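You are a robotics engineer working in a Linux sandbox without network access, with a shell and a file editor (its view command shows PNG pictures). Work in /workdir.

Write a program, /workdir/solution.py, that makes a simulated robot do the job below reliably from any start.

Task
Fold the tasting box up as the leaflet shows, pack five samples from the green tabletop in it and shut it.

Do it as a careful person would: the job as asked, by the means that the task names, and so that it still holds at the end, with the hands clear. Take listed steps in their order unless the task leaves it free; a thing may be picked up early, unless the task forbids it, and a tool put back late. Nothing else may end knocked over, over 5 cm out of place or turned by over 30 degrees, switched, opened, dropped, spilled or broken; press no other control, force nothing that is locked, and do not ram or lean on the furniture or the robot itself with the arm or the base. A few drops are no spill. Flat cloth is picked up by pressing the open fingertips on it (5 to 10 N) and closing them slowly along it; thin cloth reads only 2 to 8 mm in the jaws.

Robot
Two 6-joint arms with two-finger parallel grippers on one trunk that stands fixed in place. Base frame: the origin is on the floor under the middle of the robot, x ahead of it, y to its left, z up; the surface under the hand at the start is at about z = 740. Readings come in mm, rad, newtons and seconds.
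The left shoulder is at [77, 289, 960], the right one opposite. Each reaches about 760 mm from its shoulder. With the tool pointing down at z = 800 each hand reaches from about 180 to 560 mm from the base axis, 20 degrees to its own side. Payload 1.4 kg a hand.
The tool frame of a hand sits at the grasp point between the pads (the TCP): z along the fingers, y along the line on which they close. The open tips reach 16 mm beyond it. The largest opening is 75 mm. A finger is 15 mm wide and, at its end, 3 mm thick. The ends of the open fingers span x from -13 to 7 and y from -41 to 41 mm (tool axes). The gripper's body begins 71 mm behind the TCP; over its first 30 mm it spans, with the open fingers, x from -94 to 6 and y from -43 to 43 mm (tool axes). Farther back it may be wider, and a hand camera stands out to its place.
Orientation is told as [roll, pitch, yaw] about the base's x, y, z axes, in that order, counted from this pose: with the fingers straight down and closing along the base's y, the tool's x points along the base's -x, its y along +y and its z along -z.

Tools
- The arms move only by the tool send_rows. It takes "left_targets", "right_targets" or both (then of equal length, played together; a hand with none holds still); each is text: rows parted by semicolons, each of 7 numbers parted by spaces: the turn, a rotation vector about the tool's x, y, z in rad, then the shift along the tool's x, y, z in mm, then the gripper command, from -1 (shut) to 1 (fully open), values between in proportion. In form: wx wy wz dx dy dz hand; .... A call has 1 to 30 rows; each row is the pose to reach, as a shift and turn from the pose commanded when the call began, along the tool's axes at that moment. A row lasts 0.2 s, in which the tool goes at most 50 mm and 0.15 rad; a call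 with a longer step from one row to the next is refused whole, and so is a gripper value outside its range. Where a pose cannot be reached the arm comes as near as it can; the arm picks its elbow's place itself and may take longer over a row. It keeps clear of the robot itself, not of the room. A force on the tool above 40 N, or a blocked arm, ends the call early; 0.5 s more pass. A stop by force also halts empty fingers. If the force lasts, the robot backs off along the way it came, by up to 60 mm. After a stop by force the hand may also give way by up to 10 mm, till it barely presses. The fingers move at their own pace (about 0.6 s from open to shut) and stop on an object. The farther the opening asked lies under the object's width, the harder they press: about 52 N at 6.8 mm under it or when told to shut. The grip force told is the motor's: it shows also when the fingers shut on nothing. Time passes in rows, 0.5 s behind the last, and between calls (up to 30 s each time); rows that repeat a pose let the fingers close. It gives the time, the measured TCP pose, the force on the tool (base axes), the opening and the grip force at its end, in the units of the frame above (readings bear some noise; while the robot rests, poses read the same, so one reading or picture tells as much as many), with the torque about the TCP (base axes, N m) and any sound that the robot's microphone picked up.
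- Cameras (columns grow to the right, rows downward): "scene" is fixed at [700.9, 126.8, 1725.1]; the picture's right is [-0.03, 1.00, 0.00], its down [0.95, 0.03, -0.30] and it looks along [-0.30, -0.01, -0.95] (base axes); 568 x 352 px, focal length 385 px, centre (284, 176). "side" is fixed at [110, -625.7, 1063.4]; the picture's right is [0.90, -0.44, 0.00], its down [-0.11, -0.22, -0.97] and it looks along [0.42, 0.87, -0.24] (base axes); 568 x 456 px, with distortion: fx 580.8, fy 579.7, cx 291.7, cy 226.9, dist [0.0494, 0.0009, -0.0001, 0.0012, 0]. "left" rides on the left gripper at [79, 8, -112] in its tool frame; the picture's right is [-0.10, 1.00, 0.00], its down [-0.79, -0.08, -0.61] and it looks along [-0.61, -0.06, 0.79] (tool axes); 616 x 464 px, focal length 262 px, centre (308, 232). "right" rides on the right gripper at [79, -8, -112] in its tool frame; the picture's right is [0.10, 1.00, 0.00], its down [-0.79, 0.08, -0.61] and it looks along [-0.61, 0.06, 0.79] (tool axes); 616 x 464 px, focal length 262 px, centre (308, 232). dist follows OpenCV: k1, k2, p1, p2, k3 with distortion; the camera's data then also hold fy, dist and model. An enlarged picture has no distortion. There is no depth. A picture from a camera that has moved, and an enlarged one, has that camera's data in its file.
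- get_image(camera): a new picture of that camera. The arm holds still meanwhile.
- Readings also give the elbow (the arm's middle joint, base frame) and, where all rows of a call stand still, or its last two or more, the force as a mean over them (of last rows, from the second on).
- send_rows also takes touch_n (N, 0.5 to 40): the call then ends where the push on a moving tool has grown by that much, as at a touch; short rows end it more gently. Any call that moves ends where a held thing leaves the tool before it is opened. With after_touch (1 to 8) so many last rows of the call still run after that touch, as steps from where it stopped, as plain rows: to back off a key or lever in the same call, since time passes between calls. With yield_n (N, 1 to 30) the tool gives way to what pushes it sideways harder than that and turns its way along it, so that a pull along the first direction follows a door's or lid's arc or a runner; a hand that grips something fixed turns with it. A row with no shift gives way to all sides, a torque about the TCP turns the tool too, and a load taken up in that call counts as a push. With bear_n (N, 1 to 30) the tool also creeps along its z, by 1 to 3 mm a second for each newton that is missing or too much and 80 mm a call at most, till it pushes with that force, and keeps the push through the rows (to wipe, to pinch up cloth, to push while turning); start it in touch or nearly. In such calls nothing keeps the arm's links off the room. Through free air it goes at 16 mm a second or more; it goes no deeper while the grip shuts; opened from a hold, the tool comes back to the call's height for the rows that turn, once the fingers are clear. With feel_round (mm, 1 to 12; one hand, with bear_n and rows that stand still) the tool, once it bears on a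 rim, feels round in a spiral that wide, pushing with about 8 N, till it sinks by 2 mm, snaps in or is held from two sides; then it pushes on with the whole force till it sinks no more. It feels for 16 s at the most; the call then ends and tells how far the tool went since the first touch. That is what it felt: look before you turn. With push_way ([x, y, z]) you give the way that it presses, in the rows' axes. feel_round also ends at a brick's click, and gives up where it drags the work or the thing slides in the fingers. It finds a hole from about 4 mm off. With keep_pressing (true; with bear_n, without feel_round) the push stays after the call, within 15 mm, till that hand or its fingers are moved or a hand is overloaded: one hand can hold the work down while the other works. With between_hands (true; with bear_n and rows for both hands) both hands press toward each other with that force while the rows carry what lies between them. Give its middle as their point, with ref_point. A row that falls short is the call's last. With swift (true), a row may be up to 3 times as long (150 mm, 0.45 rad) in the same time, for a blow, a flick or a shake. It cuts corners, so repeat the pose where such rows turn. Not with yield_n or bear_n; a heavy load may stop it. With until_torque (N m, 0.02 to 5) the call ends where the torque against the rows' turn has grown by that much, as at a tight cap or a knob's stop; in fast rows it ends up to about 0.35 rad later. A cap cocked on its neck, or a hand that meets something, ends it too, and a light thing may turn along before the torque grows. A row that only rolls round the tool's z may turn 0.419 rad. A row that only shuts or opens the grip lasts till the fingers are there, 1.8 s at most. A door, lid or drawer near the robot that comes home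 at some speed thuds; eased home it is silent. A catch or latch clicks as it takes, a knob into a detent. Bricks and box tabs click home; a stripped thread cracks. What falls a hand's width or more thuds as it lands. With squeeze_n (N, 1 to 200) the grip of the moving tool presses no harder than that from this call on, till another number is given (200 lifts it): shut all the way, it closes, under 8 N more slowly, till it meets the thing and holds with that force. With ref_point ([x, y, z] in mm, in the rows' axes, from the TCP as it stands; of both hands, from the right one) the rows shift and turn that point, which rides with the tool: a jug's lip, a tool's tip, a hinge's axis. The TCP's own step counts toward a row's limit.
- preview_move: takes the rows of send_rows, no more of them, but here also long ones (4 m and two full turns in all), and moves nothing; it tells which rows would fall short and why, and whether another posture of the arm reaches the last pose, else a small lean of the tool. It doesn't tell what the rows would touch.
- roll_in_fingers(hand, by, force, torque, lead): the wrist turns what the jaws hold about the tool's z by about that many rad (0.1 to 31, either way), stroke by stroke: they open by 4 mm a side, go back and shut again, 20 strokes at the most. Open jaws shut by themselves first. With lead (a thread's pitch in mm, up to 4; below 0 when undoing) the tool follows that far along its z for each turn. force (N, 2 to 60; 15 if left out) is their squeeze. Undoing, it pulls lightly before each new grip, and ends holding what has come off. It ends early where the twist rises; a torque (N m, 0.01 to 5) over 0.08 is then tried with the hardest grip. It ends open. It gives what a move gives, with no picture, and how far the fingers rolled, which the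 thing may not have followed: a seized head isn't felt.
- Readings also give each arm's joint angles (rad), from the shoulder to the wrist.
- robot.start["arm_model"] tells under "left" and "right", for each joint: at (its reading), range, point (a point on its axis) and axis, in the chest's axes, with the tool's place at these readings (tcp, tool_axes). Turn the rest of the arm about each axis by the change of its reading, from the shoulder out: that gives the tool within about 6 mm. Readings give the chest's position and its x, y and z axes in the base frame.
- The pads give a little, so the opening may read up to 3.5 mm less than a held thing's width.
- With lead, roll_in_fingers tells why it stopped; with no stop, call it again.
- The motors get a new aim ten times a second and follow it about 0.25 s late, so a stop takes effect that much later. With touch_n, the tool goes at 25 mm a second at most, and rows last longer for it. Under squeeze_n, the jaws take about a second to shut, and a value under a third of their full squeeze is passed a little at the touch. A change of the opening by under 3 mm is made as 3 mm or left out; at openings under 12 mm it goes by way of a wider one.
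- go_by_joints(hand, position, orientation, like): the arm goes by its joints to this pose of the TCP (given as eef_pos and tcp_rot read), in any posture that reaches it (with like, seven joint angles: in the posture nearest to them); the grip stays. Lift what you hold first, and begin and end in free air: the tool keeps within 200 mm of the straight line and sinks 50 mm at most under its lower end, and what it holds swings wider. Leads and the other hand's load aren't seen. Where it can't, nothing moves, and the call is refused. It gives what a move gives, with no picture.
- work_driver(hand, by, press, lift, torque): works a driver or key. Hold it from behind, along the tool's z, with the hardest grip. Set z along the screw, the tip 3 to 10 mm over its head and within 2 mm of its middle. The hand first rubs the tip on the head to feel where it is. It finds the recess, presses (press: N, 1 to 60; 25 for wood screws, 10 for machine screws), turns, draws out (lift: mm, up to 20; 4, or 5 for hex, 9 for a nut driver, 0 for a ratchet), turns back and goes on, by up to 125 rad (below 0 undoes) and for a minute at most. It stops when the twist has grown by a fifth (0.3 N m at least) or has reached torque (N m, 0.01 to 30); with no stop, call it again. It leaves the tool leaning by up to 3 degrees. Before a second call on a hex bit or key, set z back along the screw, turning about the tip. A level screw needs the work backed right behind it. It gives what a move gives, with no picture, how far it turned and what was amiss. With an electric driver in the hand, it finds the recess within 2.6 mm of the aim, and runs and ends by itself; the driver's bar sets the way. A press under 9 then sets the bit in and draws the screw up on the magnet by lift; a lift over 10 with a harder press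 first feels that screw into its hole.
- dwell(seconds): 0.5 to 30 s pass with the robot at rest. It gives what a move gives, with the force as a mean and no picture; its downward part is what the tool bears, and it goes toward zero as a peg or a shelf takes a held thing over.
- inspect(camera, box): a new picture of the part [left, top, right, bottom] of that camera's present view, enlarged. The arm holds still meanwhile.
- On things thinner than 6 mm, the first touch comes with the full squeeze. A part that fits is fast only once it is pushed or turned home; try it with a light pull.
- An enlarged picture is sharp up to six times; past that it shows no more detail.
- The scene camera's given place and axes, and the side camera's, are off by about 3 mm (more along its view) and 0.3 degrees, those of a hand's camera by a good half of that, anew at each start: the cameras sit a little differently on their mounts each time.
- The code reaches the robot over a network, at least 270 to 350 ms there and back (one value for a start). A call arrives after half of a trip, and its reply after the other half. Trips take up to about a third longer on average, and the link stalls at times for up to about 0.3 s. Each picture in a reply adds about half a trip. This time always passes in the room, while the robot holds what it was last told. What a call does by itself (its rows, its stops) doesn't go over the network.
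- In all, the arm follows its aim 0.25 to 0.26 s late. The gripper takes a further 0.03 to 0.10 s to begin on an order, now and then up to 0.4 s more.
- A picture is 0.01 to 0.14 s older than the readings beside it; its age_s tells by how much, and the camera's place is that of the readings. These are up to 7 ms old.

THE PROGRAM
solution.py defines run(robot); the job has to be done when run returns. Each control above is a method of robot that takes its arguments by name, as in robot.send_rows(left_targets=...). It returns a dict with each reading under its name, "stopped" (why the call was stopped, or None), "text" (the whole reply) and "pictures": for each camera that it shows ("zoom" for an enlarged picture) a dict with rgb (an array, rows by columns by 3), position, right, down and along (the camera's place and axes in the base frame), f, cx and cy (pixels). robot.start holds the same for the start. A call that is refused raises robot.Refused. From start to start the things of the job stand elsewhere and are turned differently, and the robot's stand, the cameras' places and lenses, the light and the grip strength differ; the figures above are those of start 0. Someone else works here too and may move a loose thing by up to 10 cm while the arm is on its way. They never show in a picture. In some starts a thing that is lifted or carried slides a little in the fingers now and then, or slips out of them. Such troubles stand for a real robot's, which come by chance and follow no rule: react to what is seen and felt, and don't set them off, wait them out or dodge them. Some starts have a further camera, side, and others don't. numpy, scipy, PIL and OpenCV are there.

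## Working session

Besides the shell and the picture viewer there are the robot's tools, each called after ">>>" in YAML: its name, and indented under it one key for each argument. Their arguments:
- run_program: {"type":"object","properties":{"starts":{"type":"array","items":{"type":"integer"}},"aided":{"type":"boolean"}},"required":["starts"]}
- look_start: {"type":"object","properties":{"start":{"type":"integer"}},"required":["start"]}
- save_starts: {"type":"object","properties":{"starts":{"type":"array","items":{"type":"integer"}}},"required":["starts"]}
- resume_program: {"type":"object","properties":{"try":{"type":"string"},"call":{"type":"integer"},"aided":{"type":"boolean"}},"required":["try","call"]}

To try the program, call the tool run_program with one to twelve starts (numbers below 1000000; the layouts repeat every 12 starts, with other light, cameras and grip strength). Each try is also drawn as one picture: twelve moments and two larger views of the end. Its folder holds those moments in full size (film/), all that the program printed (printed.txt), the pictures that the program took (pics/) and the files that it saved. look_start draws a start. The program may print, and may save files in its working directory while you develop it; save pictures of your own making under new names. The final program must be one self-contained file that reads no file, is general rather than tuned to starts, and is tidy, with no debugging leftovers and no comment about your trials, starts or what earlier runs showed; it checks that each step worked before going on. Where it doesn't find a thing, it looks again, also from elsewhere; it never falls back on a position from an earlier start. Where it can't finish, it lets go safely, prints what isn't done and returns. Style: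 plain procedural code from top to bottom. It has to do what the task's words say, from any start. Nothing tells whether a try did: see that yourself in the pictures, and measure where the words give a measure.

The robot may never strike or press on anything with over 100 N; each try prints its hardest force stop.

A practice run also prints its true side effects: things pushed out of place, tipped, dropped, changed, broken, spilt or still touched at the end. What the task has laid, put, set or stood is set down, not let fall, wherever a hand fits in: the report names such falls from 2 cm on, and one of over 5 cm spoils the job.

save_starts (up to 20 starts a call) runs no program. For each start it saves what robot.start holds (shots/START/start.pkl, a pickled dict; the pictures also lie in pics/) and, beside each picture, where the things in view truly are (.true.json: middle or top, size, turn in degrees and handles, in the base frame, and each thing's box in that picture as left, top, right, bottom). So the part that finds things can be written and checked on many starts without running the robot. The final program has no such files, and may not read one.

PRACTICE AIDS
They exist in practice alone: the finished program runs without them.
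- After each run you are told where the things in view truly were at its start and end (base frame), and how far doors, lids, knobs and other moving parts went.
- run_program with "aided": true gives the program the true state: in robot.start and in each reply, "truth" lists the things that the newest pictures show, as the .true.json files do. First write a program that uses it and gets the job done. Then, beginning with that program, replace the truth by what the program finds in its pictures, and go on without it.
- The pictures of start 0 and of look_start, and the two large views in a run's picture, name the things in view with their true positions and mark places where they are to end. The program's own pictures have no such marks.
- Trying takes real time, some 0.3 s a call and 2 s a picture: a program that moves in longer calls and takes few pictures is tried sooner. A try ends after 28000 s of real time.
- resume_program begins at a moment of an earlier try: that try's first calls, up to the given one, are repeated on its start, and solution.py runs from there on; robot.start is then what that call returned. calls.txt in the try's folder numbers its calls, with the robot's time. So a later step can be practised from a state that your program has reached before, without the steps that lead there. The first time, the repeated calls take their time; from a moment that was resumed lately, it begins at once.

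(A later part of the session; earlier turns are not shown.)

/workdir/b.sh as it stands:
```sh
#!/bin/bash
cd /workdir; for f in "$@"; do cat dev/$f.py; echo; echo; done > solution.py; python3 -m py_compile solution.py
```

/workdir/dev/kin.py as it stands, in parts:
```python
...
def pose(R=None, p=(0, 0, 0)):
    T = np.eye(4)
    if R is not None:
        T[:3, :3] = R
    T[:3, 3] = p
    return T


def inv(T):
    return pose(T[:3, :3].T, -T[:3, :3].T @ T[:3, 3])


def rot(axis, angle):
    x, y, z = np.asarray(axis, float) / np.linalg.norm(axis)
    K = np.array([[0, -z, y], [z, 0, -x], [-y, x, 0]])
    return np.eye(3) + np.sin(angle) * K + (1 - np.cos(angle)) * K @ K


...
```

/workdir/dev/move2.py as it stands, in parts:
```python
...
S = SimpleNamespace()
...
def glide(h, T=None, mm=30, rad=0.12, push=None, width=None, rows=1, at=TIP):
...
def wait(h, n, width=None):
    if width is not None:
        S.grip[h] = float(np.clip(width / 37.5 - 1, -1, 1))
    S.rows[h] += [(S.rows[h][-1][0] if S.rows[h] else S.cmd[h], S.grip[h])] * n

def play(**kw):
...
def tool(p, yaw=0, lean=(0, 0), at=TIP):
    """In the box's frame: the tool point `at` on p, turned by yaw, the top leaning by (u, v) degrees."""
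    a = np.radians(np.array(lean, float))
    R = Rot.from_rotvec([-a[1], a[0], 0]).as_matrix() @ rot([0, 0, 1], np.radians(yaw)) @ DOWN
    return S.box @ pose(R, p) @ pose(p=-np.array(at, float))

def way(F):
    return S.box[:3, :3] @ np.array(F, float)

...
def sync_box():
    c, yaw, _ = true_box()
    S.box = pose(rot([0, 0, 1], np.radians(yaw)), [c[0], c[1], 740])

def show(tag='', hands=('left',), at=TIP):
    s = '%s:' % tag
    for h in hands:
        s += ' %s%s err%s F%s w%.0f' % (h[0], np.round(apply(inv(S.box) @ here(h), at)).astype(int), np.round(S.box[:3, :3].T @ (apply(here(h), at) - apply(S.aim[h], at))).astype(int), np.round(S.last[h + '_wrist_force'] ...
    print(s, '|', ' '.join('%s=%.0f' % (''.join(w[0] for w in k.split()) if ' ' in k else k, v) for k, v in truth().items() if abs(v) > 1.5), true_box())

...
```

```bash
cd /workdir && cat dev/kin.py dev/move2.py dev/fold1.py dev/exp_c.py
```

```text
import numpy as np
from scipy.spatial.transform import Rotation as Rot

SIGN = {'left': 1.0, 'right': -1.0}
DOWN = np.diag([-1.0, 1.0, -1.0])
Q_LO = np.array([-2.583, -1.536, 0.035, -1.536, 0.035, -2.059])
Q_HI = np.array([3.019, 2.059, 3.054, 1.536, 3.107, 2.059])
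Q_REF = np.array([0, 0, np.pi / 2, 0, np.pi / 2, 0])
SHOULDER_Z = 960.0


def pose(R=None, p=(0, 0, 0)):
    T = np.eye(4)
    if R is not None:
        T[:3, :3] = R
    T[:3, 3] = p
    return T


def inv(T):
    return pose(T[:3, :3].T, -T[:3, :3].T @ T[:3, 3])


def rot(axis, angle):
    x, y, z = np.asarray(axis, float) / np.linalg.norm(axis)
    K = np.array([[0, -z, y], [z, 0, -x], [-y, x, 0]])
    return np.eye(3) + np.sin(angle) * K + (1 - np.cos(angle)) * K @ K


def turn_about(point, axis, angle):
    R = rot(axis, angle)
    point = np.asarray(point, float)
    return pose(R, point - R @ point)


def apply(T, pts):
    return np.asarray(pts, float) @ T[:3, :3].T + T[:3, 3]


def arm_axes(hand):
    s = SIGN[hand]
    y, z = 300 * s, SHOULDER_Z
    points = np.array([[60, y, z], [80, y, z], [80, y, z + 264], [325, y, z + 324], [399, y, z + 324], [399, y, z + 324]])
    axes = np.array([[0, 0, -s], [0, 1, 0], [0, 1, 0], [0, 1, 0], [0, 0, s], [-s, 0, 0]])
    tool = pose(np.array([[0, 0, 1], [0, 1, 0], [-1, 0, 0]]), [565.3, y, z + 280])
    return points, axes, tool


def fk(hand, q, full=False):
    points, axes, tool = arm_axes(hand)
    T = np.eye(4)
    P, A, L = [], [], []
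    for p, a, d in zip(points, axes, np.asarray(q) - Q_REF):
        P.append(apply(T, p))
        A.append(T[:3, :3] @ a)
        T = T @ turn_about(p, a, d)
        L.append(T)
    return (T @ tool, np.array(P), np.array(A), L) if full else T @ tool


def jacobian(hand, q):
    T, P, A, _ = fk(hand, q, True)
    return np.vstack([np.cross(A, T[:3, 3] - P).T, A.T])


def ik(hand, T):
    """Elbow-up joint angles for a tool pose, and how far (rad or mm/100) they stay inside the arm's limits."""
    s = SIGN[hand]
    X, Z = T[:3, 0], T[:3, 2]
    W = T[:3, 3] - 166.3 * Z - 44 * X - [60, 300 * s, SHOULDER_Z]
    az = np.arctan2(W[1], W[0])
    B = rot([0, 0, 1], -az)
    z = B @ Z
    side = np.arcsin(np.clip(z[1], -1, 1))
    pitch = np.arctan2(-z[2], z[0])
    if pitch < -np.pi / 2:
        pitch += 2 * np.pi
    x = rot([0, 0, 1], -side) @ rot([0, 1, 0], -pitch) @ B @ X
    roll = np.arctan2(x[1], -x[2])
    r = np.hypot(W[0], W[1]) - 20 - 74 * np.cos(pitch)
    h = W[2] + 74 * np.sin(pitch)
    a, b, d = 264.0, np.hypot(245, 60), np.hypot(r, h)
    bend = np.arccos(np.clip((d * d - a * a - b * b) / (2 * a * b), -1, 1))
    q2 = np.arctan2(r, h) - np.arctan2(b * np.sin(bend), a + b * np.cos(bend))
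    q3 = bend + np.arctan2(60, 245)
    q = np.array([-s * az, q2, q3, pitch - q2 - q3 + np.pi / 2, np.pi / 2 + s * side, -s * roll])
    return q, min((q - Q_LO).min(), (Q_HI - q).min(), (a + b - d) / 100)


def read_pose(r, hand):
    return pose(Rot.from_euler('xyz', r[hand + '_tcp_rot']).as_matrix() @ DOWN, r[hand + '_eef_pos'])


def read_joints(r, hand):
    return np.delete(np.array(r[hand + '_joint angles'], float), 2)
import pickle, time, copy, glob
from types import SimpleNamespace
S = SimpleNamespace()
MASS = [0, 1.47, 0.98, 0.47, 0.4, 0.7]
STIFF = np.array([80, 80, 80, 10, 10, 10.0])
RUB = np.array([4, 22, 17, 9, 9, 9]) / 1000
CAL0 = {'left': [-3.88, -7.77, 14.9, -17.98, -16.78, 17.66, -0.38, 0.28, -17.57, 0, -2.89, -1.21, 0, 1.32, 1.22, 5.15, 20.84, 0, -3.15, -1.87, -1.41, -1.08, -0.6, -0.89, 1.53, -22.85, 1.64, 5.52, 3.17, 4.91],
        'right': [4.76, 3.15, 2.9, -3.28, 19.32, -25.6, -0.22, -1.18, -25.57, 0.87, -1.37, -0.7, 0, 0.63, 0.3, 12.1, 14.05, 0, -3.23, -1.1, 0.05, -0.46, -1.51, -1.72, 0.13, -16.57, 3.93, 1.92, 5.16, 4.58]}
TIP = np.array([-3.0, 0, 16])

def delta(x):
    return pose(Rot.from_rotvec(x[:3]).as_matrix(), x[3:6])

def grav(h, q):
    T, P, A, L = fk(h, q, True)
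    coms = [P[0], (P[1] + P[2]) / 2, (P[2] + P[3]) / 2, (P[3] + P[4]) / 2, P[4] + 10 * T[:3, 2], P[4] + 80 * T[:3, 2]]
    return np.array([sum(np.cross(coms[k] - P[j], [0, 0, -9.81 * MASS[k] / 1000]) @ A[j] for k in range(j, 6)) for j in range(6)])

def true_fk(h, q, s=0):
    x = np.array(CAL0[h])
    T = fk(h, q + (x[:6] + x[12:18] * grav(h, q) + x[18:24] * s) / 1000)
    return pose(p=[400, 100, 740]) @ delta(np.r_[x[24:27] / 1000, x[27:30]]) @ pose(p=[-400, -100, -740]) @ T @ delta([0, 0, x[8] / 1000, 0, 0, 0])

def joints_for(h, T):
    R = T
    for _ in range(2):
        q, m = ik(h, R)
        R = R @ inv(true_fk(h, q)) @ T
    return ik(h, R)

def q_now(h):
    return ik(h, read_pose(S.last, h))[0]

def here(h):
    q = q_now(h)
    return true_fk(h, q, np.tanh((ik(h, S.cmd[h])[0] - q) / 0.005))

def blend(A, B, f, at=np.zeros(3)):
    R = A[:3, :3] @ Rot.from_rotvec(Rot.from_matrix(A[:3, :3].T @ B[:3, :3]).as_rotvec() * f).as_matrix()
    return pose(R, (1 - f) * apply(A, at) + f * apply(B, at) - R @ at)

def gap(A, B):
    return np.linalg.norm(A[:3, 3] - B[:3, 3]), Rot.from_matrix(A[:3, :3].T @ B[:3, :3]).magnitude()

def steps(A, B, mm, rad):
    d, a = gap(A, B)
    return int(max(1, np.ceil(d / mm), np.ceil(a / rad)))

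def begin(robot):
    S.robot, S.last, S.log = robot, robot.start, []
    S.cmd = {h: read_pose(robot.start, h) for h in SIGN}
    S.grip = {h: 1.0 for h in SIGN}
    S.aim = {h: here(h) for h in SIGN}
    S.slip = {h: np.zeros(6) for h in SIGN}
    S.push = {h: np.zeros(6) for h in SIGN}
    S.rows = {h: [] for h in SIGN}
    S.bias = {h: np.zeros(6) for h in SIGN}

def wrench(T, *pairs):
    """forces (base axes) at tool points -> force and torque (N mm) about the TCP"""
    return sum((np.r_[F, np.cross(T[:3, :3] @ np.array(p, float), F)] for F, p in pairs), np.zeros(6))

def glide(h, T=None, mm=30, rad=0.12, push=None, width=None, rows=1, at=TIP):
    A, F0 = S.aim[h], S.push[h]
    T = A if T is None else T
    F1 = np.zeros(6) if push is None else wrench(T, (push, at)) if len(push) == 3 else np.array(push, float)
    if width is not None:
        S.grip[h] = float(np.clip(width / 37.5 - 1, -1, 1))
    n = max(rows, steps(A, T, mm, rad))
    prev = joints_for(h, A)[0]
    for k in range(1, n + 1):
        q, m = joints_for(h, blend(A, T, k / n, np.array(at, float)))
        assert m > 0, (h, q, m)
        S.slip[h] = np.clip(S.slip[h] + (q - prev) / 0.004, -1, 1)
        prev = q
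        c = q + S.bias[h] + RUB * S.slip[h] + jacobian(h, q).T @ (F0 + (F1 - F0) * k / n) / 1000 / STIFF
        last, C = S.rows[h][-1][0] if S.rows[h] else S.cmd[h], fk(h, c)
        j = steps(last, C, 48, 0.145)
        S.rows[h] += [(blend(last, C, (i + 1) / j), S.grip[h]) for i in range(j)]
    S.aim[h], S.push[h] = T, F1

def wait(h, n, width=None):
    if width is not None:
        S.grip[h] = float(np.clip(width / 37.5 - 1, -1, 1))
    S.rows[h] += [(S.rows[h][-1][0] if S.rows[h] else S.cmd[h], S.grip[h])] * n

def play(**kw):
    while any(S.rows.values()):
        hands = [h for h in SIGN if S.rows[h]]
        n = min(30, max(len(S.rows[h]) for h in hands))
        args = {}
        for h in hands:
            part = (S.rows[h][:n] + [S.rows[h][-1]] * n)[:n]
            S.rows[h] = S.rows[h][n:]
            D = [(inv(S.cmd[h]) @ T, g) for T, g in part]
            args[h + '_targets'] = ';'.join('%.5f %.5f %.5f %.3f %.3f %.3f %.3f' % (*Rot.from_matrix(T[:3, :3]).as_rotvec(), *T[:3, 3], g) for T, g in D)
            S.cmd[h] = part[-1][0]
        S.last = S.robot.send_rows(**args, **kw)
        extra = [k for k in S.last if k not in S.robot.start and 'mean' not in k and 'allow' not in k and 'so far' not in k and 'stopped' not in k and k != 'truth']
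        if extra: print({k: S.last[k] for k in extra})
        if S.last['stopped'] or any('out of reach' in k for k in extra):
            print('STOP', S.last['stopped'])
            for h in hands:
                S.cmd[h] = read_pose(S.last, h)
                S.aim[h], S.push[h], S.slip[h], S.rows[h] = here(h), np.zeros(6), np.zeros(6), []
        note('rows')
    return not S.last['stopped']

def settle(h, tol=1.0, tries=3, at=TIP, verbose=False):
    wait(h, 2); play()
    for _ in range(tries):
        miss = apply(here(h), at) - apply(S.aim[h], at)
        q = q_now(h)
        d = joints_for(h, S.aim[h])[0] - q
        if verbose: print('   settle', np.round(miss, 1), 'd', np.round(d * 1000), 'slip', np.round(S.slip[h], 1), 'e', np.round((ik(h, S.cmd[h])[0] - q) * 1000), 'bias', np.round(S.bias[h] * 1000))
        if np.linalg.norm(miss) < tol: break
        S.bias[h] += np.where(np.abs(S.slip[h]) > 0.9, d, 0) * np.where(d * S.slip[h] > 0, 1, 0.5)
        S.slip[h] = np.where(np.abs(d) > 0.0015, np.sign(d), S.slip[h])
        glide(h); wait(h, 2); play()

def note(kind, **kw):
    S.log.append(dict(kind=kind, state=copy.deepcopy({k: v for k, v in vars(S).items() if k not in ('robot', 'log', 'last')}), cmd={h: S.cmd[h].copy() for h in SIGN}, r={k: v for k, v in S.last.items() if k not in ('pictures',)}, **kw))

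def save():
    pickle.dump(S.log, open('log.pkl', 'wb'))

def restore(robot, run):
    L = pickle.load(open(glob.glob('/workdir/runs/%s*/log.pkl' % run)[0], 'rb'))
    S.log = [e for e in L if e['r']['t'] <= robot.start['t'] + 0.11]
    for e in S.log: e.pop('pic', None)
    if S.log:
        print('restored at', S.log[-1]['r']['t'], robot.start['t'])
        vars(S).update(copy.deepcopy(S.log[-1]['state']))
        S.rows = {h: [] for h in SIGN}

def tool(p, yaw=0, lean=(0, 0), at=TIP):
    """In the box's frame: the tool point `at` on p, turned by yaw, the top leaning by (u, v) degrees."""
    a = np.radians(np.array(lean, float))
    R = Rot.from_rotvec([-a[1], a[0], 0]).as_matrix() @ rot([0, 0, 1], np.radians(yaw)) @ DOWN
    return S.box @ pose(R, p) @ pose(p=-np.array(at, float))

def way(F):
    return S.box[:3, :3] @ np.array(F, float)

def truth():
    return {x['name'][12:].replace('left', 'near').replace('right', 'far').replace(' wall', '').replace('wall ', '').replace('lid wing', 'wing'): x['now'] for x in S.last.get('truth') or [] if 'now' in x}

def true_box():
    for x in S.last.get('truth') or []:
        if x['name'] == 'tasting box':
            return x['centre'], x['yaw'], x['tilt']

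def sync_box():
    c, yaw, _ = true_box()
    S.box = pose(rot([0, 0, 1], np.radians(yaw)), [c[0], c[1], 740])

def show(tag='', hands=('left',), at=TIP):
    s = '%s:' % tag
    for h in hands:
        s += ' %s%s err%s F%s w%.0f' % (h[0], np.round(apply(inv(S.box) @ here(h), at)).astype(int), np.round(S.box[:3, :3].T @ (apply(here(h), at) - apply(S.aim[h], at))).astype(int), np.round(S.last[h + '_wrist_force']).astype(int), S.last[h + '_gripper_width'])
    print(s, '|', ' '.join('%s=%.0f' % (''.join(w[0] for w in k.split()) if ' ' in k else k, v) for k, v in truth().items() if abs(v) > 1.5), true_box())

def snap(cam, tag=''):
    r = S.robot.get_image(camera=cam)
    note('pic', hand=cam, pic=r['pictures'][cam], tag=tag)
    return r['pictures'][cam]

def zoom(cam, X, size):
    p = pickle.load(open('/workdir/shots/0/start.pkl', 'rb'))['pictures'][cam]
    d = apply(S.box, X) - p['position']; z = d @ p['along']
    u, v, r = p['cx'] + p['f'] * (d @ p['right']) / z, p['cy'] + p['f'] * (d @ p['down']) / z, p['f'] * size / z / 2
    H, W = p['rgb'].shape[:2]
    r2 = r * H / W
    u, v = np.clip(u, r, W - r), np.clip(v, r2, H - r2)
    return S.robot.inspect(camera=cam, box=[int(u - r), int(v - r2), int(u + r), int(v + r2)])['pictures']['zoom']
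L, R = 'left', 'right'
def spot(C, x, z, t=0, psi=0, flip=1, w=0):
    """Tool with its jaws across the crease C (x outward, z up): inner tip on (x, z), leaning inward by t and along the crease by psi."""
    Rm = rot([0, 1, 0], -np.radians(t)) @ rot([1, 0, 0], -np.radians(psi)) @ rot([0, 0, 1], -flip * np.pi / 2) @ DOWN
    return C @ pose(Rm, [x, 0, z]) @ pose(p=-inner(w, flip))

def inner(w, flip):
    return np.array([-3, -flip * w / 2, 16.0])

def crease(u, v, deg):
    return S.box @ pose(rot([0, 0, 1], np.radians(deg)), [u, v, 0])

def width(h):
    return S.last[h + '_gripper_width']

def rep(h, C, flip, tag):
    w = width(h); T = inv(C) @ here(h); i = apply(T, inner(w, flip))
    print('%s t=%.0f N=%.0f w=%.1f in=%.0f,%.0f,%.0f |' % (tag, -np.degrees(np.arctan2(-T[0, 2], -T[2, 2])), S.last[h + '_grasp_force'], w, *i), ' '.join('%s=%.0f' % (''.join(w[0] for w in k.split()) if ' ' in k else k, v) for k, v in truth().items() if abs(v) > 1.5), true_box())

def bite(h, C, flip, length, leans, press=22, squeeze=14):
    w = min(75, length + 16); x = length + 8 - w
    I = inner(w, flip); O = inner(w, -flip)
    glide(h, spot(C, x, 12, -2, 0, flip, w), 10, width=w); wait(h, 3)
    T = spot(C, x, 3, -2, 0, flip, w); glide(h, T, 3); glide(h, push=wrench(T, ([0, 0, -4], I), ([0, 0, -3], O))); wait(h, 1); play(); rep(h, C, flip, 'down')
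    w -= 8
    T = spot(C, x, 0, -2, 0, flip, w); glide(h, T, 3, push=wrench(T, ([0, 0, -18], inner(w, flip)), ([0, 0, -5], inner(w, -flip))), width=0); wait(h, 6); play(squeeze_n=squeeze)
    rep(h, C, flip, 'squeeze')
    for t in leans:
        w = width(h); k = np.radians(max(0, t - 20) * 0.7); P = np.interp(t, [20, 50], [press, 10])
        glide(h, spot(C, min(0, length - 3 - w), 0, t, 0, flip, w), 10, 0.05, push=C[:3, :3] @ [P * np.sin(k), 0, -P * np.cos(k)], at=inner(w, flip)); ok = play(); rep(h, C, flip, 't%d' % t)
        if not ok or S.last[h + '_grasp_force'] < 2: break
    w = width(h)
    glide(h, spot(C, -3, 0, 12, 0, flip, w), 3, 0.1, push=[0, 0, -6], at=inner(w, flip)); glide(h, spot(C, -3, 6, 8, 0, flip, w), rows=2, at=inner(w, flip))
    glide(h, spot(C, -12, 10, 4, 0, flip, 70), rows=3, width=70); play(); rep(h, C, flip, 'open')

def clamp(h, C, flip, lean, psi):
    glide(h, spot(C, -8, 12, 0, 0, flip, 66), 8, width=66); wait(h, 3)
    glide(h, spot(C, -8, 3, 0, 0, flip, 66), 3); glide(h, push=[0, 0, -5], at=inner(66, flip)); wait(h, 1)
    glide(h, spot(C, -1, 1, 0, 0, flip, 45), 3, push=[0, 0, -12], at=inner(45, flip), width=0); wait(h, 6); play(squeeze_n=20); rep(h, C, flip, 'squeeze')
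    glide(h, spot(C, -1, 4, 0, 0, flip, 3), rows=2); wait(h, 2, 20); glide(h, spot(C, -1, 8, 0, psi, flip, 3)); wait(h, 3, 0); play(squeeze_n=200); rep(h, C, flip, 'pinch')
    K = turn_about(apply(C, [0, 0, 1.5]), C[:3, 1], -1.0); T0 = S.aim[h]
    about = lambda t: turn_about(apply(C, [0, 0, 1.5]), C[:3, 1], -np.radians(t)) @ T0
    for t in np.linspace(0, lean, 5)[1:]: glide(h, about(t), rad=0.09, push=[0, 0, -4])
    wait(h, 5); play(); rep(h, C, flip, 'lean')
    for t in np.linspace(lean, -5, 5)[1:]: glide(h, about(t), rad=0.12, push=[0, 0, -2])
    wait(h, 2); wait(h, 3, 40); glide(h, pose(p=[0, 0, 65]) @ S.aim[h], 20); play(); rep(h, C, flip, 'left')

def hold(u, v, yaw, lean, force=12):
    glide(R, tool([u, v, 70], yaw, lean), 45, width=0); glide(R, tool([u, v, 12], yaw, lean), 20); glide(R, tool([u, v, 3], yaw, lean), 5); glide(R, push=[0, 0, -force], rows=3)

def ear(h, s, e, outward, angle, b0=0, lean=(0, 0)):
    """s: -1 near, 1 far; e: -1 front, 1 back"""
    r, z = (30, 22) if outward else (44, 27)
    yaw = 90 * e * (1 if outward else -1)
    T0 = tool([s * 96.5, e * (73.3 + r), z], yaw, lean, at=(0, 0, 16))
    about = lambda b: turn_about(apply(S.box, [s * 96.5, e * 73.3, 0]), [0, 0, 1], s * e * np.radians(b)) @ T0
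    out = pose(p=way([s * (7 + b0 * 0.4), 0, 0]))
    glide(h, out @ pose(p=[0, 0, 55]) @ about(b0), 45, 0.14, width=56); wait(h, 1); glide(h, out @ about(b0), 15); glide(h, about(b0), rows=3, width=0); wait(h, 3); play(squeeze_n=200); show('pinched N=%.0f' % S.last[h + '_grasp_force'])
    for b in np.linspace(b0, angle, 11)[1:]: glide(h, about(b), rad=0.14)
    wait(h, 5); play(); show('turned')
    if s > 0 and e < 0: zoom('side', [60, -60, 40], 300)
    for b in np.linspace(angle, 85, 5)[1:]: glide(h, about(b), rad=0.14)
    wait(h, 1); wait(h, 3, 30); glide(h, pose(p=[0, 0, 55]) @ S.aim[h], 20); play(); show('left')

def lead(w): return np.array([-3, w / 2, 16.0])
def trail(w): return np.array([-3, -w / 2, 16.0])
def run(robot):
    begin(robot); restore(robot, '017'); sync_box()
    try:
        glide(R, tool([0, -200, 70], 0, (0, -30), trail(45)), 40, width=45)
        glide(L, tool([0, 35, 90], 0, (0, 15)), 40, width=0); play()
        glide(L, tool([0, 35, 12], 0, (0, 15)), 20); glide(L, tool([0, 35, 3], 0, (0, 15)), 5); glide(L, push=[0, 0, -18], rows=3)
        J = lambda v, z, lv=-30, w=45: tool([0, v, z], 0, (0, lv), trail(w))
        glide(R, J(-192, 10), 15); wait(R, 3); glide(R, J(-192, 1.5), 3); glide(R, push=[0, 0, -2], at=trail(45)); wait(R, 1); play(); show('down', (R,), trail(45))
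        glide(R, J(-182, 1.5), 3, push=way([0, 6, -1]), at=trail(45)); wait(R, 3); play(); show('push', (R,), trail(45))
        for f, r, F in ((6, 104, 6), (14, 101, 5), (25, 96, 2), (45, 90, 0), (70, 85, 0), (90, 85, 0)):
            a = np.radians(f); n = np.array([0, np.sin(a), np.cos(a)]); d = np.array([0, -np.cos(a), np.sin(a)])
            p = np.array([0, -76.5, 1.5]) + r * d - 1.5 * n
            glide(R, J(p[1], p[2]), 6, push=way(2.5 * n - F * d), at=trail(45)); wait(R, 1); play(); show('f%d' % f, (R,), trail(45))
        zoom('side', [0, -60, 50], 400)
        glide(R, J(-125, 75), 12); glide(R, J(-175, 110), 15); wait(R, 2); play(); show('off', (R,), trail(45))
        zoom('side', [0, -60, 50], 400)
    finally:
        save()
```

>>> resume_program:
  try: "017_start0"
  call: 90
  aided: true

```text
start 0: the program ran to its end; ended at 277 s after 12 calls; force stops 1, the hardest at 40 N; side effects: none; picture: runs/018_start0/film.png
truly, at the start (base frame, mm): tasting box middle [419.0, 137.0, 741.0], turned 5.0 degrees; sample middle [547.0, -97.0, 751.0], turned -93.0 degrees; tasting box inside top [418.0, 139.0, 743.0], turned 5.0 degrees; sample middle [363.0, -113.0, 751.0], turned -84.0 degrees; sample middle [502.0, -109.0, 751.0], turned -87.0 degrees; sample middle [447.0, -107.0, 751.0], turned -86.0 degrees; sample middle [621.0, -152.0, 751.0], turned -75.0 degrees; tasting box left side middle [297.0, 127.0, 741.0], turned to -0.0 degrees (shut 90.0, open 0.0); tasting box left front ear middle [306.0, 24.0, 741.0], turned to -0.0 degrees (shut 90.0, open 0.0); tasting box left back ear middle [288.0, 228.0, 741.0], turned to 0.0 degrees (shut 90.0, open 0.0); tasting box front wall middle [427.0, 35.0, 741.0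], turned to -0.0 degrees (shut 90.0, open 0.0); tasting box wall top middle [430.0, 6.0, 741.0], turned to 0.0 degrees (shut 90.0, open 0.0); tasting box back wall middle [410.0, 239.0, 741.0], turned to 0.0 degrees (shut 90.0, open 0.0); tasting box inner wall middle [432.0, -22.0, 741.0], turned to 0.0 degrees (shut 90.0, open 0.0); tasting box left lid wing middle [291.0, 329.0, 741.0], turned to 0.0 degrees (shut 90.0, open 0.0); tasting box right side middle [540.0, 147.0, 741.0], turned to -0.0 degrees (shut 90.0, open 0.0)
truly, at the end (base frame, mm): tasting box middle [409.0, 161.0, 742.0], turned 6.0 degrees; sample middle [441.0, -63.0, 751.0], turned -89.0 degrees; tasting box inside top [409.0, 163.0, 743.0], turned 6.0 degrees; sample middle [466.0, -100.0, 751.0], turned -89.0 degrees; sample middle [502.0, -109.0, 751.0], turned -87.0 degrees; sample middle [621.0, -152.0, 751.0], turned -75.0 degrees; sample middle [547.0, -97.0, 751.0], turned -93.0 degrees; tasting box left side middle [306.0, 151.0, 766.0], turned to 73.0 degrees (shut 90.0, open 0.0); tasting box left back ear middle [325.0, 232.0, 774.0], turned to 79.1 degrees (shut 90.0, open 0.0); tasting box left front ear middle [341.0, 75.0, 774.0], turned to 78.6 degrees (shut 90.0, open 0.0); tasting box back wall middle [399.0, 263.0, 741.0], turned to 0.0 degrees (shut 90.0, open 0.0); tasting box right back ear middle [476.0, 249.0, 772.0], turned to 74.4 degrees (shut 90.0, open 0.0); tasting box right side middle [510.0, 171.0, 767.0], turned to 78.5 degrees (shut 90.0, open 0.0); tasting box inner wall middle [425.0, 2.0, 742.0], turned to 0.1 degrees (shut 90.0, open 0.0); tasting box front wall middle [419.0, 59.0, 742.0], turned to -0.1 degrees (shut 90.0, open 0.0); tasting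 box right front ear middle [491.0, 88.0, 772.0], turned to 75.3 degrees (shut 90.0, open 0.0)
truly, parts that move: tasting box left side turns from 90 (shut) to 0 (open) degrees: -0 at the start, -0 to 90.9 on the way, 73 at the end; tasting box left front ear turns from 90 (shut) to 0 (open) degrees: -0 at the start, -1.2 to 146.9 on the way, 78.6 at the end; tasting box left back ear turns from 90 (shut) to 0 (open) degrees: 0 at the start, -1.2 to 147.5 on the way, 79.1 at the end; tasting box front wall turns from 90 (shut) to 0 (open) degrees: -0 at the start, -3.6 to 0.3 on the way, -0.1 at the end; tasting box wall top turns from 90 (shut) to 0 (open) degrees: 0 at the start, -0.2 to 1.2 on the way, 0 at the end; tasting box back wall turns from 90 (shut) to 0 (open) degrees: 0 at the start, -0.5 to 1 on the way, 0 at the end; tasting box inner wall turns from 90 (shut) to 0 (open) degrees: 0 at the start, 0 to 1.5 on the way, 0.1 at the end; tasting box left lid wing turns from 90 (shut) to 0 (open) degrees: 0 at the start, 0 to 0.1 on the way, 0.1 at the end
restored at 251.1 251.4
STOP stopped in row 4 (right hand): the force on the tool passed its limit at 40 N (the readings are from after the stop); the commanded pose is now the measured one
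down: r[ -40 -234    2] err[0 0 0] F[0 1 1] w46 | nbe=79 ns=73 fbe=75 fs=79 nfe=79 ([401.0, 126.0, 742.0], 2.0, 0)
push: r[   1 -161   10] err[ 1 21  9] F[-7 -4  3] w46 | ns=73 nbe=79 nfe=79 fbe=74 fs=78 ([409.0, 161.0, 742.0], 6.0, 0)
f6: r[   7 -149   27] err[ 7 31 16] F[-1 -1 -3] w46 | ns=73 nbe=79 nfe=79 fbe=74 ffe=75 ([409.0, 161.0, 742.0], 6.0, 0)
f14: r[   3 -148   37] err[ 3 27 13] F[ 1  0 -3] w46 | ns=73 nbe=79 nfe=79 fbe=74 fs=78 ([409.0, 161.0, 742.0], 6.0, 0)
f25: r[   2 -150   47] err[ 2 15  6] F[-2 -1 -4] w46 | ns=73 nbe=79 nfe=79 fbe=74 fs=78 ([409.0, 161.0, 742.0], 6.0, 0)
f45: r[   2 -130   70] err[ 2 11  6] F[-1 -1 -5] w46 | ns=73 nbe=79 nfe=79 fbe=74 ffe=75 ([409.0, 161.0, 742.0], 6.0, 0)
f70: r[  1 -93  89] err[ 1 14  8] F[-10  -5   0] w46 | ns=73 nbe=79 nfe=79 ffe=75 fbe=74 ([409.0, 161.0, 742.0], 6.0, 0)
f90: r[  1 -66  92] err[ 1 12  6] F[-10  -6   0] w46 | ns=73 nbe=79 nfe=79 ffe=75 fbe=74 ([409.0, 161.0, 742.0], 6.0, 0)
off: r[   0 -176  106] err[ 0 -1 -4] F[ 8  4 -1] w46 | ns=73 nbe=79 nfe=79 fbe=74 fs=78 ffe=75 ([409.0, 161.0, 742.0], 6.0, 0)
```

View /workdir/runs/018_start0/film.png

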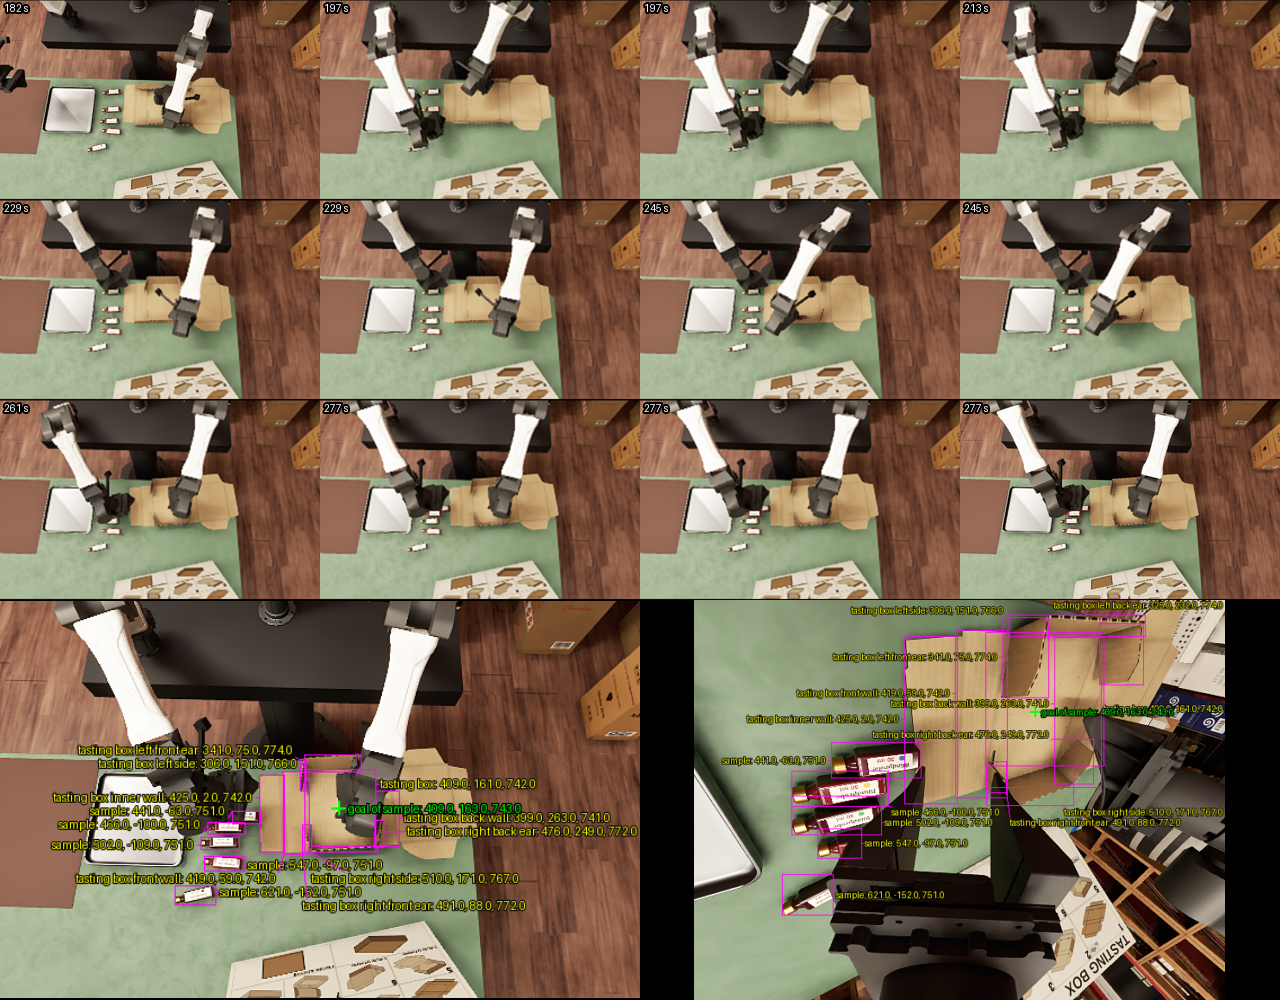

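```bash
cd /workdir && ls runs/018_start0 runs/018_start0/pics runs/018_start0/film; tail -14 runs/018_start0/calls.txt | cut -c1-200
```

```text
runs/018_start0:
calls.txt
film
film.png
log.pkl
pics
printed.txt
solution.py

runs/018_start0/film:
00_182s.png
01_197s.png
02_197s.png
03_213s.png
04_229s.png
05_229s.png
06_245s.png
07_245s.png
08_261s.png
09_277s.png
10_277s.png
11_277s.png

runs/018_start0/pics:
125_zoom.json
125_zoom.png
136_zoom.json
136_zoom.png
139_zoom.json
139_zoom.png
89 251.1 s send_rows
90 251.4 s inspect
91 253.9 s send_rows
92 255.5 s send_rows
93 261.0 s send_rows
94 262.4 s send_rows
95 264.1 s send_rows
96 266.0 s send_rows
97 268.3 s send_rows
98 270.7 s send_rows
99 272.8 s send_rows
100 273.1 s inspect
101 276.5 s send_rows
102 276.9 s inspect
```

```bash
cd /workdir
ls shots/0 shots/0/pics; cat dev/tools.py dev/boxmodel.py dev/shape.py dev/dry.py; python3 - <<'E'
import json,glob,numpy as np
for s in range(12):
    seen={}
    for f in glob.glob(f'shots/{s}/pics/*.true.json'):
        d=json.load(open(f))
        things=d if isinstance(d,list) else d.get('things',d)
        for t in things:
            if t['name'] in('sample','tasting box'):
                seen[(t['name'],tuple(t['centre']))]=t.get('yaw')
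    print(s,[(n[0],int(c[0]),int(c[1]),y) for (n,c),y in sorted(seen.items())])
E
```

```text
shots/0:
pics
start.pkl

shots/0/pics:
000_left.json
000_left.png
000_left.true.json
000_right.json
000_right.png
000_right.true.json
000_scene.json
000_scene.png
000_scene.true.json
000_side.json
000_side.png
000_side.true.json
import json, numpy as np, cv2
from PIL import Image
def loadpic(path):
    p=json.load(open(path.replace('.png','.json')))
    for k in ('position','right','down','along'): p[k]=np.array(p[k],float)
    p['rgb']=np.array(Image.open(path).convert('RGB'))
    return p
def proj(p,X):
    d=np.asarray(X,float)-p['position']
    z=d@p['along']
    return np.stack([p['cx']+p['f']*(d@p['right'])/z,p['cy']+p['f']*(d@p['down'])/z],-1)
def montage(ims,cols,path,size=None):
    ims=[Image.fromarray(i) if isinstance(i,np.ndarray) else (Image.open(i) if isinstance(i,str) else i) for i in ims]
    if size: ims=[i.resize(size,Image.LANCZOS) for i in ims]
    W=max(i.size[0] for i in ims);H=max(i.size[1] for i in ims)
    M=Image.new('RGB',(W*cols,H*((len(ims)+cols-1)//cols)))
    for k,i in enumerate(ims): M.paste(i,((k%cols)*W,(k//cols)*H))
    M.save(path)
CARD = 3.0


def mirrored(points):
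    return points + [(-u, v) for u, v in points[::-1]]


def make_panels():
    """name: (parent, a point of the crease, the crease's axis, outline), all in the flat blank's frame."""
    panels = {
        'floor': (None, None, None, mirrored([(96.5, -76.5), (96.5, 76.5)])),
        'front': ('floor', (0, -76.5), (-1, 0), mirrored([(96.5, -76.5), (97.6, -82), (97.6, -127.5)])),
        'top': ('front', (0, -127.5), (-1, 0), mirrored([(93.6, -127.5), (93.6, -134.3)])),
        'inner': ('top', (0, -134.3), (-1, 0), mirrored([(93.5, -134.3), (90.7, -182.5), (70.5, -182.5), (68.8, -185.4), (37.2, -185.4), (35.5, -182.5)])),
        'back': ('floor', (0, 76.5), (1, 0), mirrored([(96.3, 76.5), (96.3, 127.7)])),
        'lid': ('back', (0, 127.7), (1, 0), mirrored([(92.2, 127.7), (92.2, 270.2)])),
        'flap': ('lid', (0, 270.2), (1, 0), mirrored([(86.8, 270.2), (75.3, 312.4)])),
    }
    for end, s in (('near', -1), ('far', 1)):
        def flip(points):
            return [(s * u, v) for u, v in points]
        ear = [(99.5, 73.3), (145.3, 73.3), (145.3, 112.5), (135.2, 131.8), (99.5, 131.8)]
        panels[end + ' side'] = ('floor', (s * 96.5, 0), (0, -s), flip([(96.5, -73.3), (147.3, -73.3), (147.3, 73.3), (96.5, 73.3)]))
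        panels[end + ' front ear'] = (end + ' side', (0, -73.3), (-1, 0), flip([(u, -v) for u, v in ear]))
        panels[end + ' back ear'] = (end + ' side', (0, 73.3), (1, 0), flip(ear))
        panels[end + ' wing'] = ('lid', (s * 92.2, 0), (0, -s), flip([(92.2, 134), (100.5, 135.5), (109, 141), (117.5, 151), (126, 164), (134.6, 180.7), (134.6, 246.7), (92.2, 263)]))
    return panels


PANELS = make_panels()
SLOTS = [[(s * 35, -71.8), (s * 71.3, -71.8), (s * 71.3, -67.3), (s * 35, -67.3)] for s in (-1, 1)]


def panel_poses(angles):
    """The pose of each panel in the floor's frame, for fold angles in degrees."""
    poses = {'floor': np.eye(4)}
    for name, (parent, point, axis, _) in PANELS.items():
        if parent:
            poses[name] = poses[parent] @ turn_about((*point, 0), (*axis, 0), np.radians(angles.get(name, 0.0)))
    return poses
# point clouds of the hand and arm for offline clearance checks
import numpy as np
from scipy.spatial import cKDTree
from kin import *
def hexa(c8, n=5):
    g=np.linspace(0,1,n); P=[]
    for a in g:
        for b in g:
            for c in g:
                if min(a,b,c)==0 or max(a,b,c)==1:
                    w=np.array([(a if i&4 else 1-a)*(b if i&2 else 1-b)*(c if i&1 else 1-c) for i in range(8)]); P.append(w@c8)
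    return np.array(P)
def boxpts(lo,hi,n=5): return hexa(np.array([[(hi if i&4 else lo)[0],(hi if i&2 else lo)[1],(hi if i&1 else lo)[2]] for i in range(8)],float),n)
def tube(a,b,r,n=6):
    a,b=np.array(a,float),np.array(b,float);d=(b-a)/np.linalg.norm(b-a);e=np.cross(d,[.3,.5,.8]);e/=np.linalg.norm(e);f=np.cross(d,e)
    return np.array([a+(b-a)*s+r*(np.cos(t)*e+np.sin(t)*f) for s in np.linspace(0,1,n) for t in np.arange(10)*np.pi/5]+[a,b])
FING=hexa(np.array([[x,y,z] for (xs,ys,z) in (((-13,7),(0,3),16),((-94,6),(0,23),-49)) for x in xs for y in ys],float),7)
CARR=boxpts((-94,0,-65),(6,25,-49),5)
BODY=np.vstack([boxpts((-94,-43,-78),(6,43,-62),7),boxpts((-94,-20,-101),(-70,20,-78),3),tube((-44,0,-78),(-44,0,-175),30),tube((-14,0,-112),(70,0,-112),7,4),boxpts((64,-22,-128),(94,22,-96),3)])
def hand_pts(w):
    f=np.vstack([FING,CARR])+[0,w/2,0]
    return np.vstack([f,f*[1,-1,1]]),BODY
def arm_pts(h,T,w):
    q,m=ik(h,T);_,P,A,L=fk(h,q,True);f,b=hand_pts(w);y=300*SIGN[h];z=960+324
    rest=[apply(T,b),apply(L[3],tube((399,y,z+35),(399,y,z+97),33,3)),apply(L[3],tube((325,y,z+10),(399,y,z+45),25,3)),apply(L[3],tube((325,y-35,z),(325,y+35,z),35,3)),apply(L[2],tube((120,y,z),(300,y,z),32,8)),tube(P[1],P[2],40,8)]
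    return apply(T,f),np.vstack(rest)
def clearance(T,w):
    A={h:arm_pts(h,T[h],w[h]) for h in SIGN}
    d=cKDTree(np.vstack(A['left'])).query(np.vstack(A['right']))[0].min()
    return d,{h:A[h][1][:,2].min()-740 for h in SIGN},{h:A[h][0][:,2].min()-740 for h in SIGN}
# dry run of solution.py against a perfect arm, to catch errors and reach problems
import sys,pickle,json,numpy as np
sys.path.insert(0,'/workdir');sys.path.insert(0,'/workdir/dev')
import os;os.chdir('/tmp')
from kin import *
import solution,shape
class Fake:
    class Refused(Exception): pass
    def __init__(s,n):
        s.start=pickle.load(open(f'/workdir/shots/{n}/start.pkl','rb'));s.T={h:read_pose(s.start,h) for h in SIGN};s.t=0;s.n=0;s.w={h:75 for h in SIGN}
        s.start['truth']=[dict(name='tasting box',centre=[*map(float,sys.argv[2:4])]+[741] if len(sys.argv)>2 else [370,120,741],yaw=0,tilt=0)]
        if os.environ.get('T0'):
            import glob
            run,t=os.environ['T0'].split(':'); s.t=s.start['t']=float(t)
            e=[e for e in pickle.load(open(glob.glob('/workdir/runs/%s*/log.pkl'%run)[0],'rb')) if e['r']['t']<=s.t+.11][-1]
            s.T=dict(e['cmd']); s.start.update(e['r'])
    def reply(s):
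        r=dict(s.start);r['t']=s.t;s.n+=1
        for h in SIGN:
            r[h+'_gripper_width']=s.w[h] if s.w[h]>1 else float(os.environ.get('W0',3))
            r[h+'_eef_pos']=s.T[h][:3,3].tolist();r[h+'_tcp_rot']=Rot.from_matrix(s.T[h][:3,:3]@DOWN).as_euler('xyz').tolist()
        r['pictures']=dict(r['pictures'],zoom=r['pictures']['scene'])
        return r
    def send_rows(s,**k):
        worst=[999,999]
        R={h:[np.array(x.split(),float) for x in k[h+'_targets'].split(';')] for h in SIGN if h+'_targets' in k}

        for i in range(len(list(R.values())[0])):
            T={h:s.T[h]@pose(Rot.from_rotvec(R[h][i][:3]).as_matrix(),R[h][i][3:6]) if h in R else s.T[h] for h in SIGN}
            for h in R: s.w[h]=(R[h][i][6]+1)*37.5
            d,zb,zf=shape.clearance(T,s.w); worst=[min(worst[0],d),min(worst[1],*zb.values())]
        if worst[0]<25 or worst[1]<10: print('!!! call',s.n,'hands %.0f body height %.0f'%tuple(worst))
        for h in SIGN:
            if h+'_targets' in k:
                rows=[np.array(x.split(),float) for x in k[h+'_targets'].split(';')];prev=np.eye(4)
                for x in rows:
                    D=pose(Rot.from_rotvec(x[:3]).as_matrix(),x[3:6]);E=inv(prev)@D;prev=D
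                    assert np.linalg.norm(E[:3,3])<=50 and Rot.from_matrix(E[:3,:3]).magnitude()<=.15,'step'
                s.T[h]=s.T[h]@D
        s.t+=.2*len(rows)+.85
        return s.reply()
    def __getattr__(s,n): return lambda **k:s.reply()
f=Fake(int(sys.argv[1]));solution.run(f);print('time',f.t,'calls',f.n)
0 [('s', 363, -113, -84.0), ('s', 447, -107, -86.0), ('s', 502, -109, -87.0), ('s', 547, -97, -93.0), ('s', 621, -152, -75.0), ('t', 419, 137, 5.0)]
1 [('s', 277, -69, -82.0), ('s', 337, -111, -96.0), ('s', 459, -127, -95.0), ('s', 523, -116, -88.0), ('s', 586, -145, -96.0), ('t', 448, 135, 7.0)]
2 [('s', 242, -139, -70.0), ('s', 339, -158, -73.0), ('s', 410, -180, -86.0), ('s', 460, -127, -93.0), ('s', 515, -108, -90.0), ('t', 327, 119, 11.0)]
3 [('s', 406, -59, -86.0), ('s', 486, -72, -96.0), ('s', 535, -68, -94.0), ('s', 596, -65, -109.0), ('s', 719, 3, -88.0), ('t', 504, 191, 16.0)]
4 [('s', 251, -246, -72.0), ('s', 338, -270, -101.0), ('s', 412, -264, -92.0), ('s', 471, -257, -91.0), ('s', 540, -306, -108.0), ('t', 342, -18, 6.0)]
5 [('s', 395, -220, -100.0), ('s', 467, -202, -81.0), ('s', 535, -242, -89.0), ('s', 606, -278, -116.0), ('s', 710, -226, -119.0), ('t', 530, 31, 20.0)]
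6 [('s', 355, -50, -76.0), ('s', 435, -125, -100.0), ('s', 509, -81, -97.0), ('s', 570, -114, -87.0), ('s', 646, -100, -72.0), ('t', 487, 185, -1.0)]
7 [('s', 256, -227, -97.0), ('s', 323, -228, -91.0), ('s', 423, -194, -61.0), ('s', 516, -102, -88.0), ('s', 540, -226, -100.0), ('t', 348, 45, -21.0)]
8 [('s', 316, -150, -101.0), ('s', 394, -260, -84.0), ('s', 462, -241, -93.0), ('s', 510, -228, -93.0), ('s', 577, -328, -118.0), ('t', 470, 35, -5.0)]
9 [('s', 330, -149, -96.0), ('s', 431, -176, -74.0), ('s', 503, -174, -99.0), ('s', 573, -230, -91.0), ('s', 619, -237, -87.0), ('t', 452, 96, 17.0)]
10 [('s', 379, -109, -89.0), ('s', 472, -94, -104.0), ('s', 554, -96, -76.0), ('s', 616, -125, -87.0), ('s', 669, -68, -97.0), ('t', 499, 162, 6.0)]
11 [('s', 239, -81, -101.0), ('s', 314, -92, -101.0), ('s', 377, -121, -103.0), ('s', 440, -89, -99.0), ('s', 547, -116, -121.0), ('t', 405, 178, 19.0)]
```

```bash
cd /workdir
cat >> dev/fold1.py <<'E'

def carry(h, s, target, yaw=90, lift=4):
    T = tool([s * 96.5, 0, 16], yaw)
    glide(h, pose(p=way([s * 6, 0, 60])) @ T, 45, 0.14, width=50); wait(h, 1); glide(h, pose(p=way([s * 6, 0, 0])) @ T, 15); glide(h, T, rows=3, width=0); wait(h, 3); play(squeeze_n=200); show('pinched', (h,))
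    B = pose(rot([0, 0, 1], np.radians(target[2])), [target[0], target[1], 740])
    T1 = B @ inv(S.box) @ T
    glide(h, pose(p=[0, 0, lift]) @ T, 4); glide(h, pose(p=[0, 0, lift]) @ T1, 15); glide(h, T1, 4); wait(h, 2); wait(h, 3, 40)
    glide(h, pose(p=[0, 0, 60]) @ T1, 20); play(); sync_box(); show('carried', (h,))
E
python3 - <<'E'
s=open('/workdir/dev/exp_c.py').read()
s=s.replace("        glide(R, tool([0, -200, 70]","        glide(R, pose(p=[0, -80, 60]) @ S.aim[R]); play(); carry(L, -1, (400, 200, 0))\n        glide(R, tool([0, -200, 70]",1)
open('/workdir/dev/exp_c.py','w').write(s)
E
./b.sh kin move2 fold1 exp_c; T0=017:251.4 python3 dev/dry.py 0 400 200 | grep -v '|'; tail -5 runs/017_start0/printed.txt
```

```text
restored at 251.1 251.1
turned: l[72 46 30] err[2 4 3] F[-4  3  2] w2 | fbe=140 fs=92 nfe=79 nbe=79 ([404.0, 131.0, 742.0], 2.0, 0)
left: l[58 78 84] err[2 1 2] F[-1  0 -3] w30 | fbe=75 nfe=79 fs=78 nbe=79 ([403.0, 132.0, 742.0], 2.0, 0)
pinched N=53: l[  85 -111   36] err[2 1 9] F[11 -4  2] w2 | ffe=17 nfe=79 fs=91 ns=73 fbe=75 ([404.0, 132.0, 742.0], 2.0, 0)
turned: l[ 71 -42  35] err[1 0 8] F[ 5 -4  0] w2 | ffe=139 fs=92 nfe=79 fbe=75 ns=73 ([404.0, 132.0, 742.0], 2.0, 0)
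left: l[ 57 -80  81] err[ 2 -3 -1] F[ 0  0 -3] w30 | ffe=76 nfe=79 fs=79 fbe=75 ns=73 ([404.0, 132.0, 742.0], 2.0, 0)Traceback (most recent call last):
  File "/workdir/dev/dry.py", line 43, in <module>
    f=Fake(int(sys.argv[1]));solution.run(f);print('time',f.t,'calls',f.n)
                             ~~~~~~~~~~~~^^^
  File "/workdir/solution.py", line 354, in run
    glide(R, pose(p=[0, -80, 60]) @ S.aim[R]); play(); carry(L, -1, (400, 200, 0))
                                                       ~~~~~^^^^^^^^^^^^^^^^^^^^^^
  File "/workdir/solution.py", line 344, in carry
    glide(h, pose(p=way([s * 6, 0, 60])) @ T, 45, 0.14, width=50); wait(h, 1); glide(h, pose(p=way([s * 6, 0, 0])) @ T, 15); glide(h, T, rows=3, width=0); wait(h, 3); play(squeeze_n=200); show('pinched', (h,))
    ~~~~~^^^^^^^^^^^^^^^^^^^^^^^^^^^^^^^^^^^^^^^^^^^^^^^^^^^^^^^^
  File "/workdir/solution.py", line 170, in glide
    assert m > 0, (h, q, m)
           ^^^^^
AssertionError: ('left', array([0.53254499, 0.20489112, 2.21708933, 0.73676349, 1.57479781,
       2.09737434]), np.float64(-0.03837434105020554))
```

```bash
cd /workdir && sed -i 's/def carry(h, s, target, yaw=90/def carry(h, s, target, yaw=-90/' dev/fold1.py && ./b.sh kin move2 fold1 exp_c; T0=017:251.4 python3 dev/dry.py 0 400 200 | grep -v '|'; T0=017:251.4 python3 dev/dry.py 0 401 126 | grep -v '|'
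```

```text
restored at 251.1 251.1
time 287.04999999999995 calls 15
restored at 251.1 251.1
time 287.04999999999995 calls 15
```

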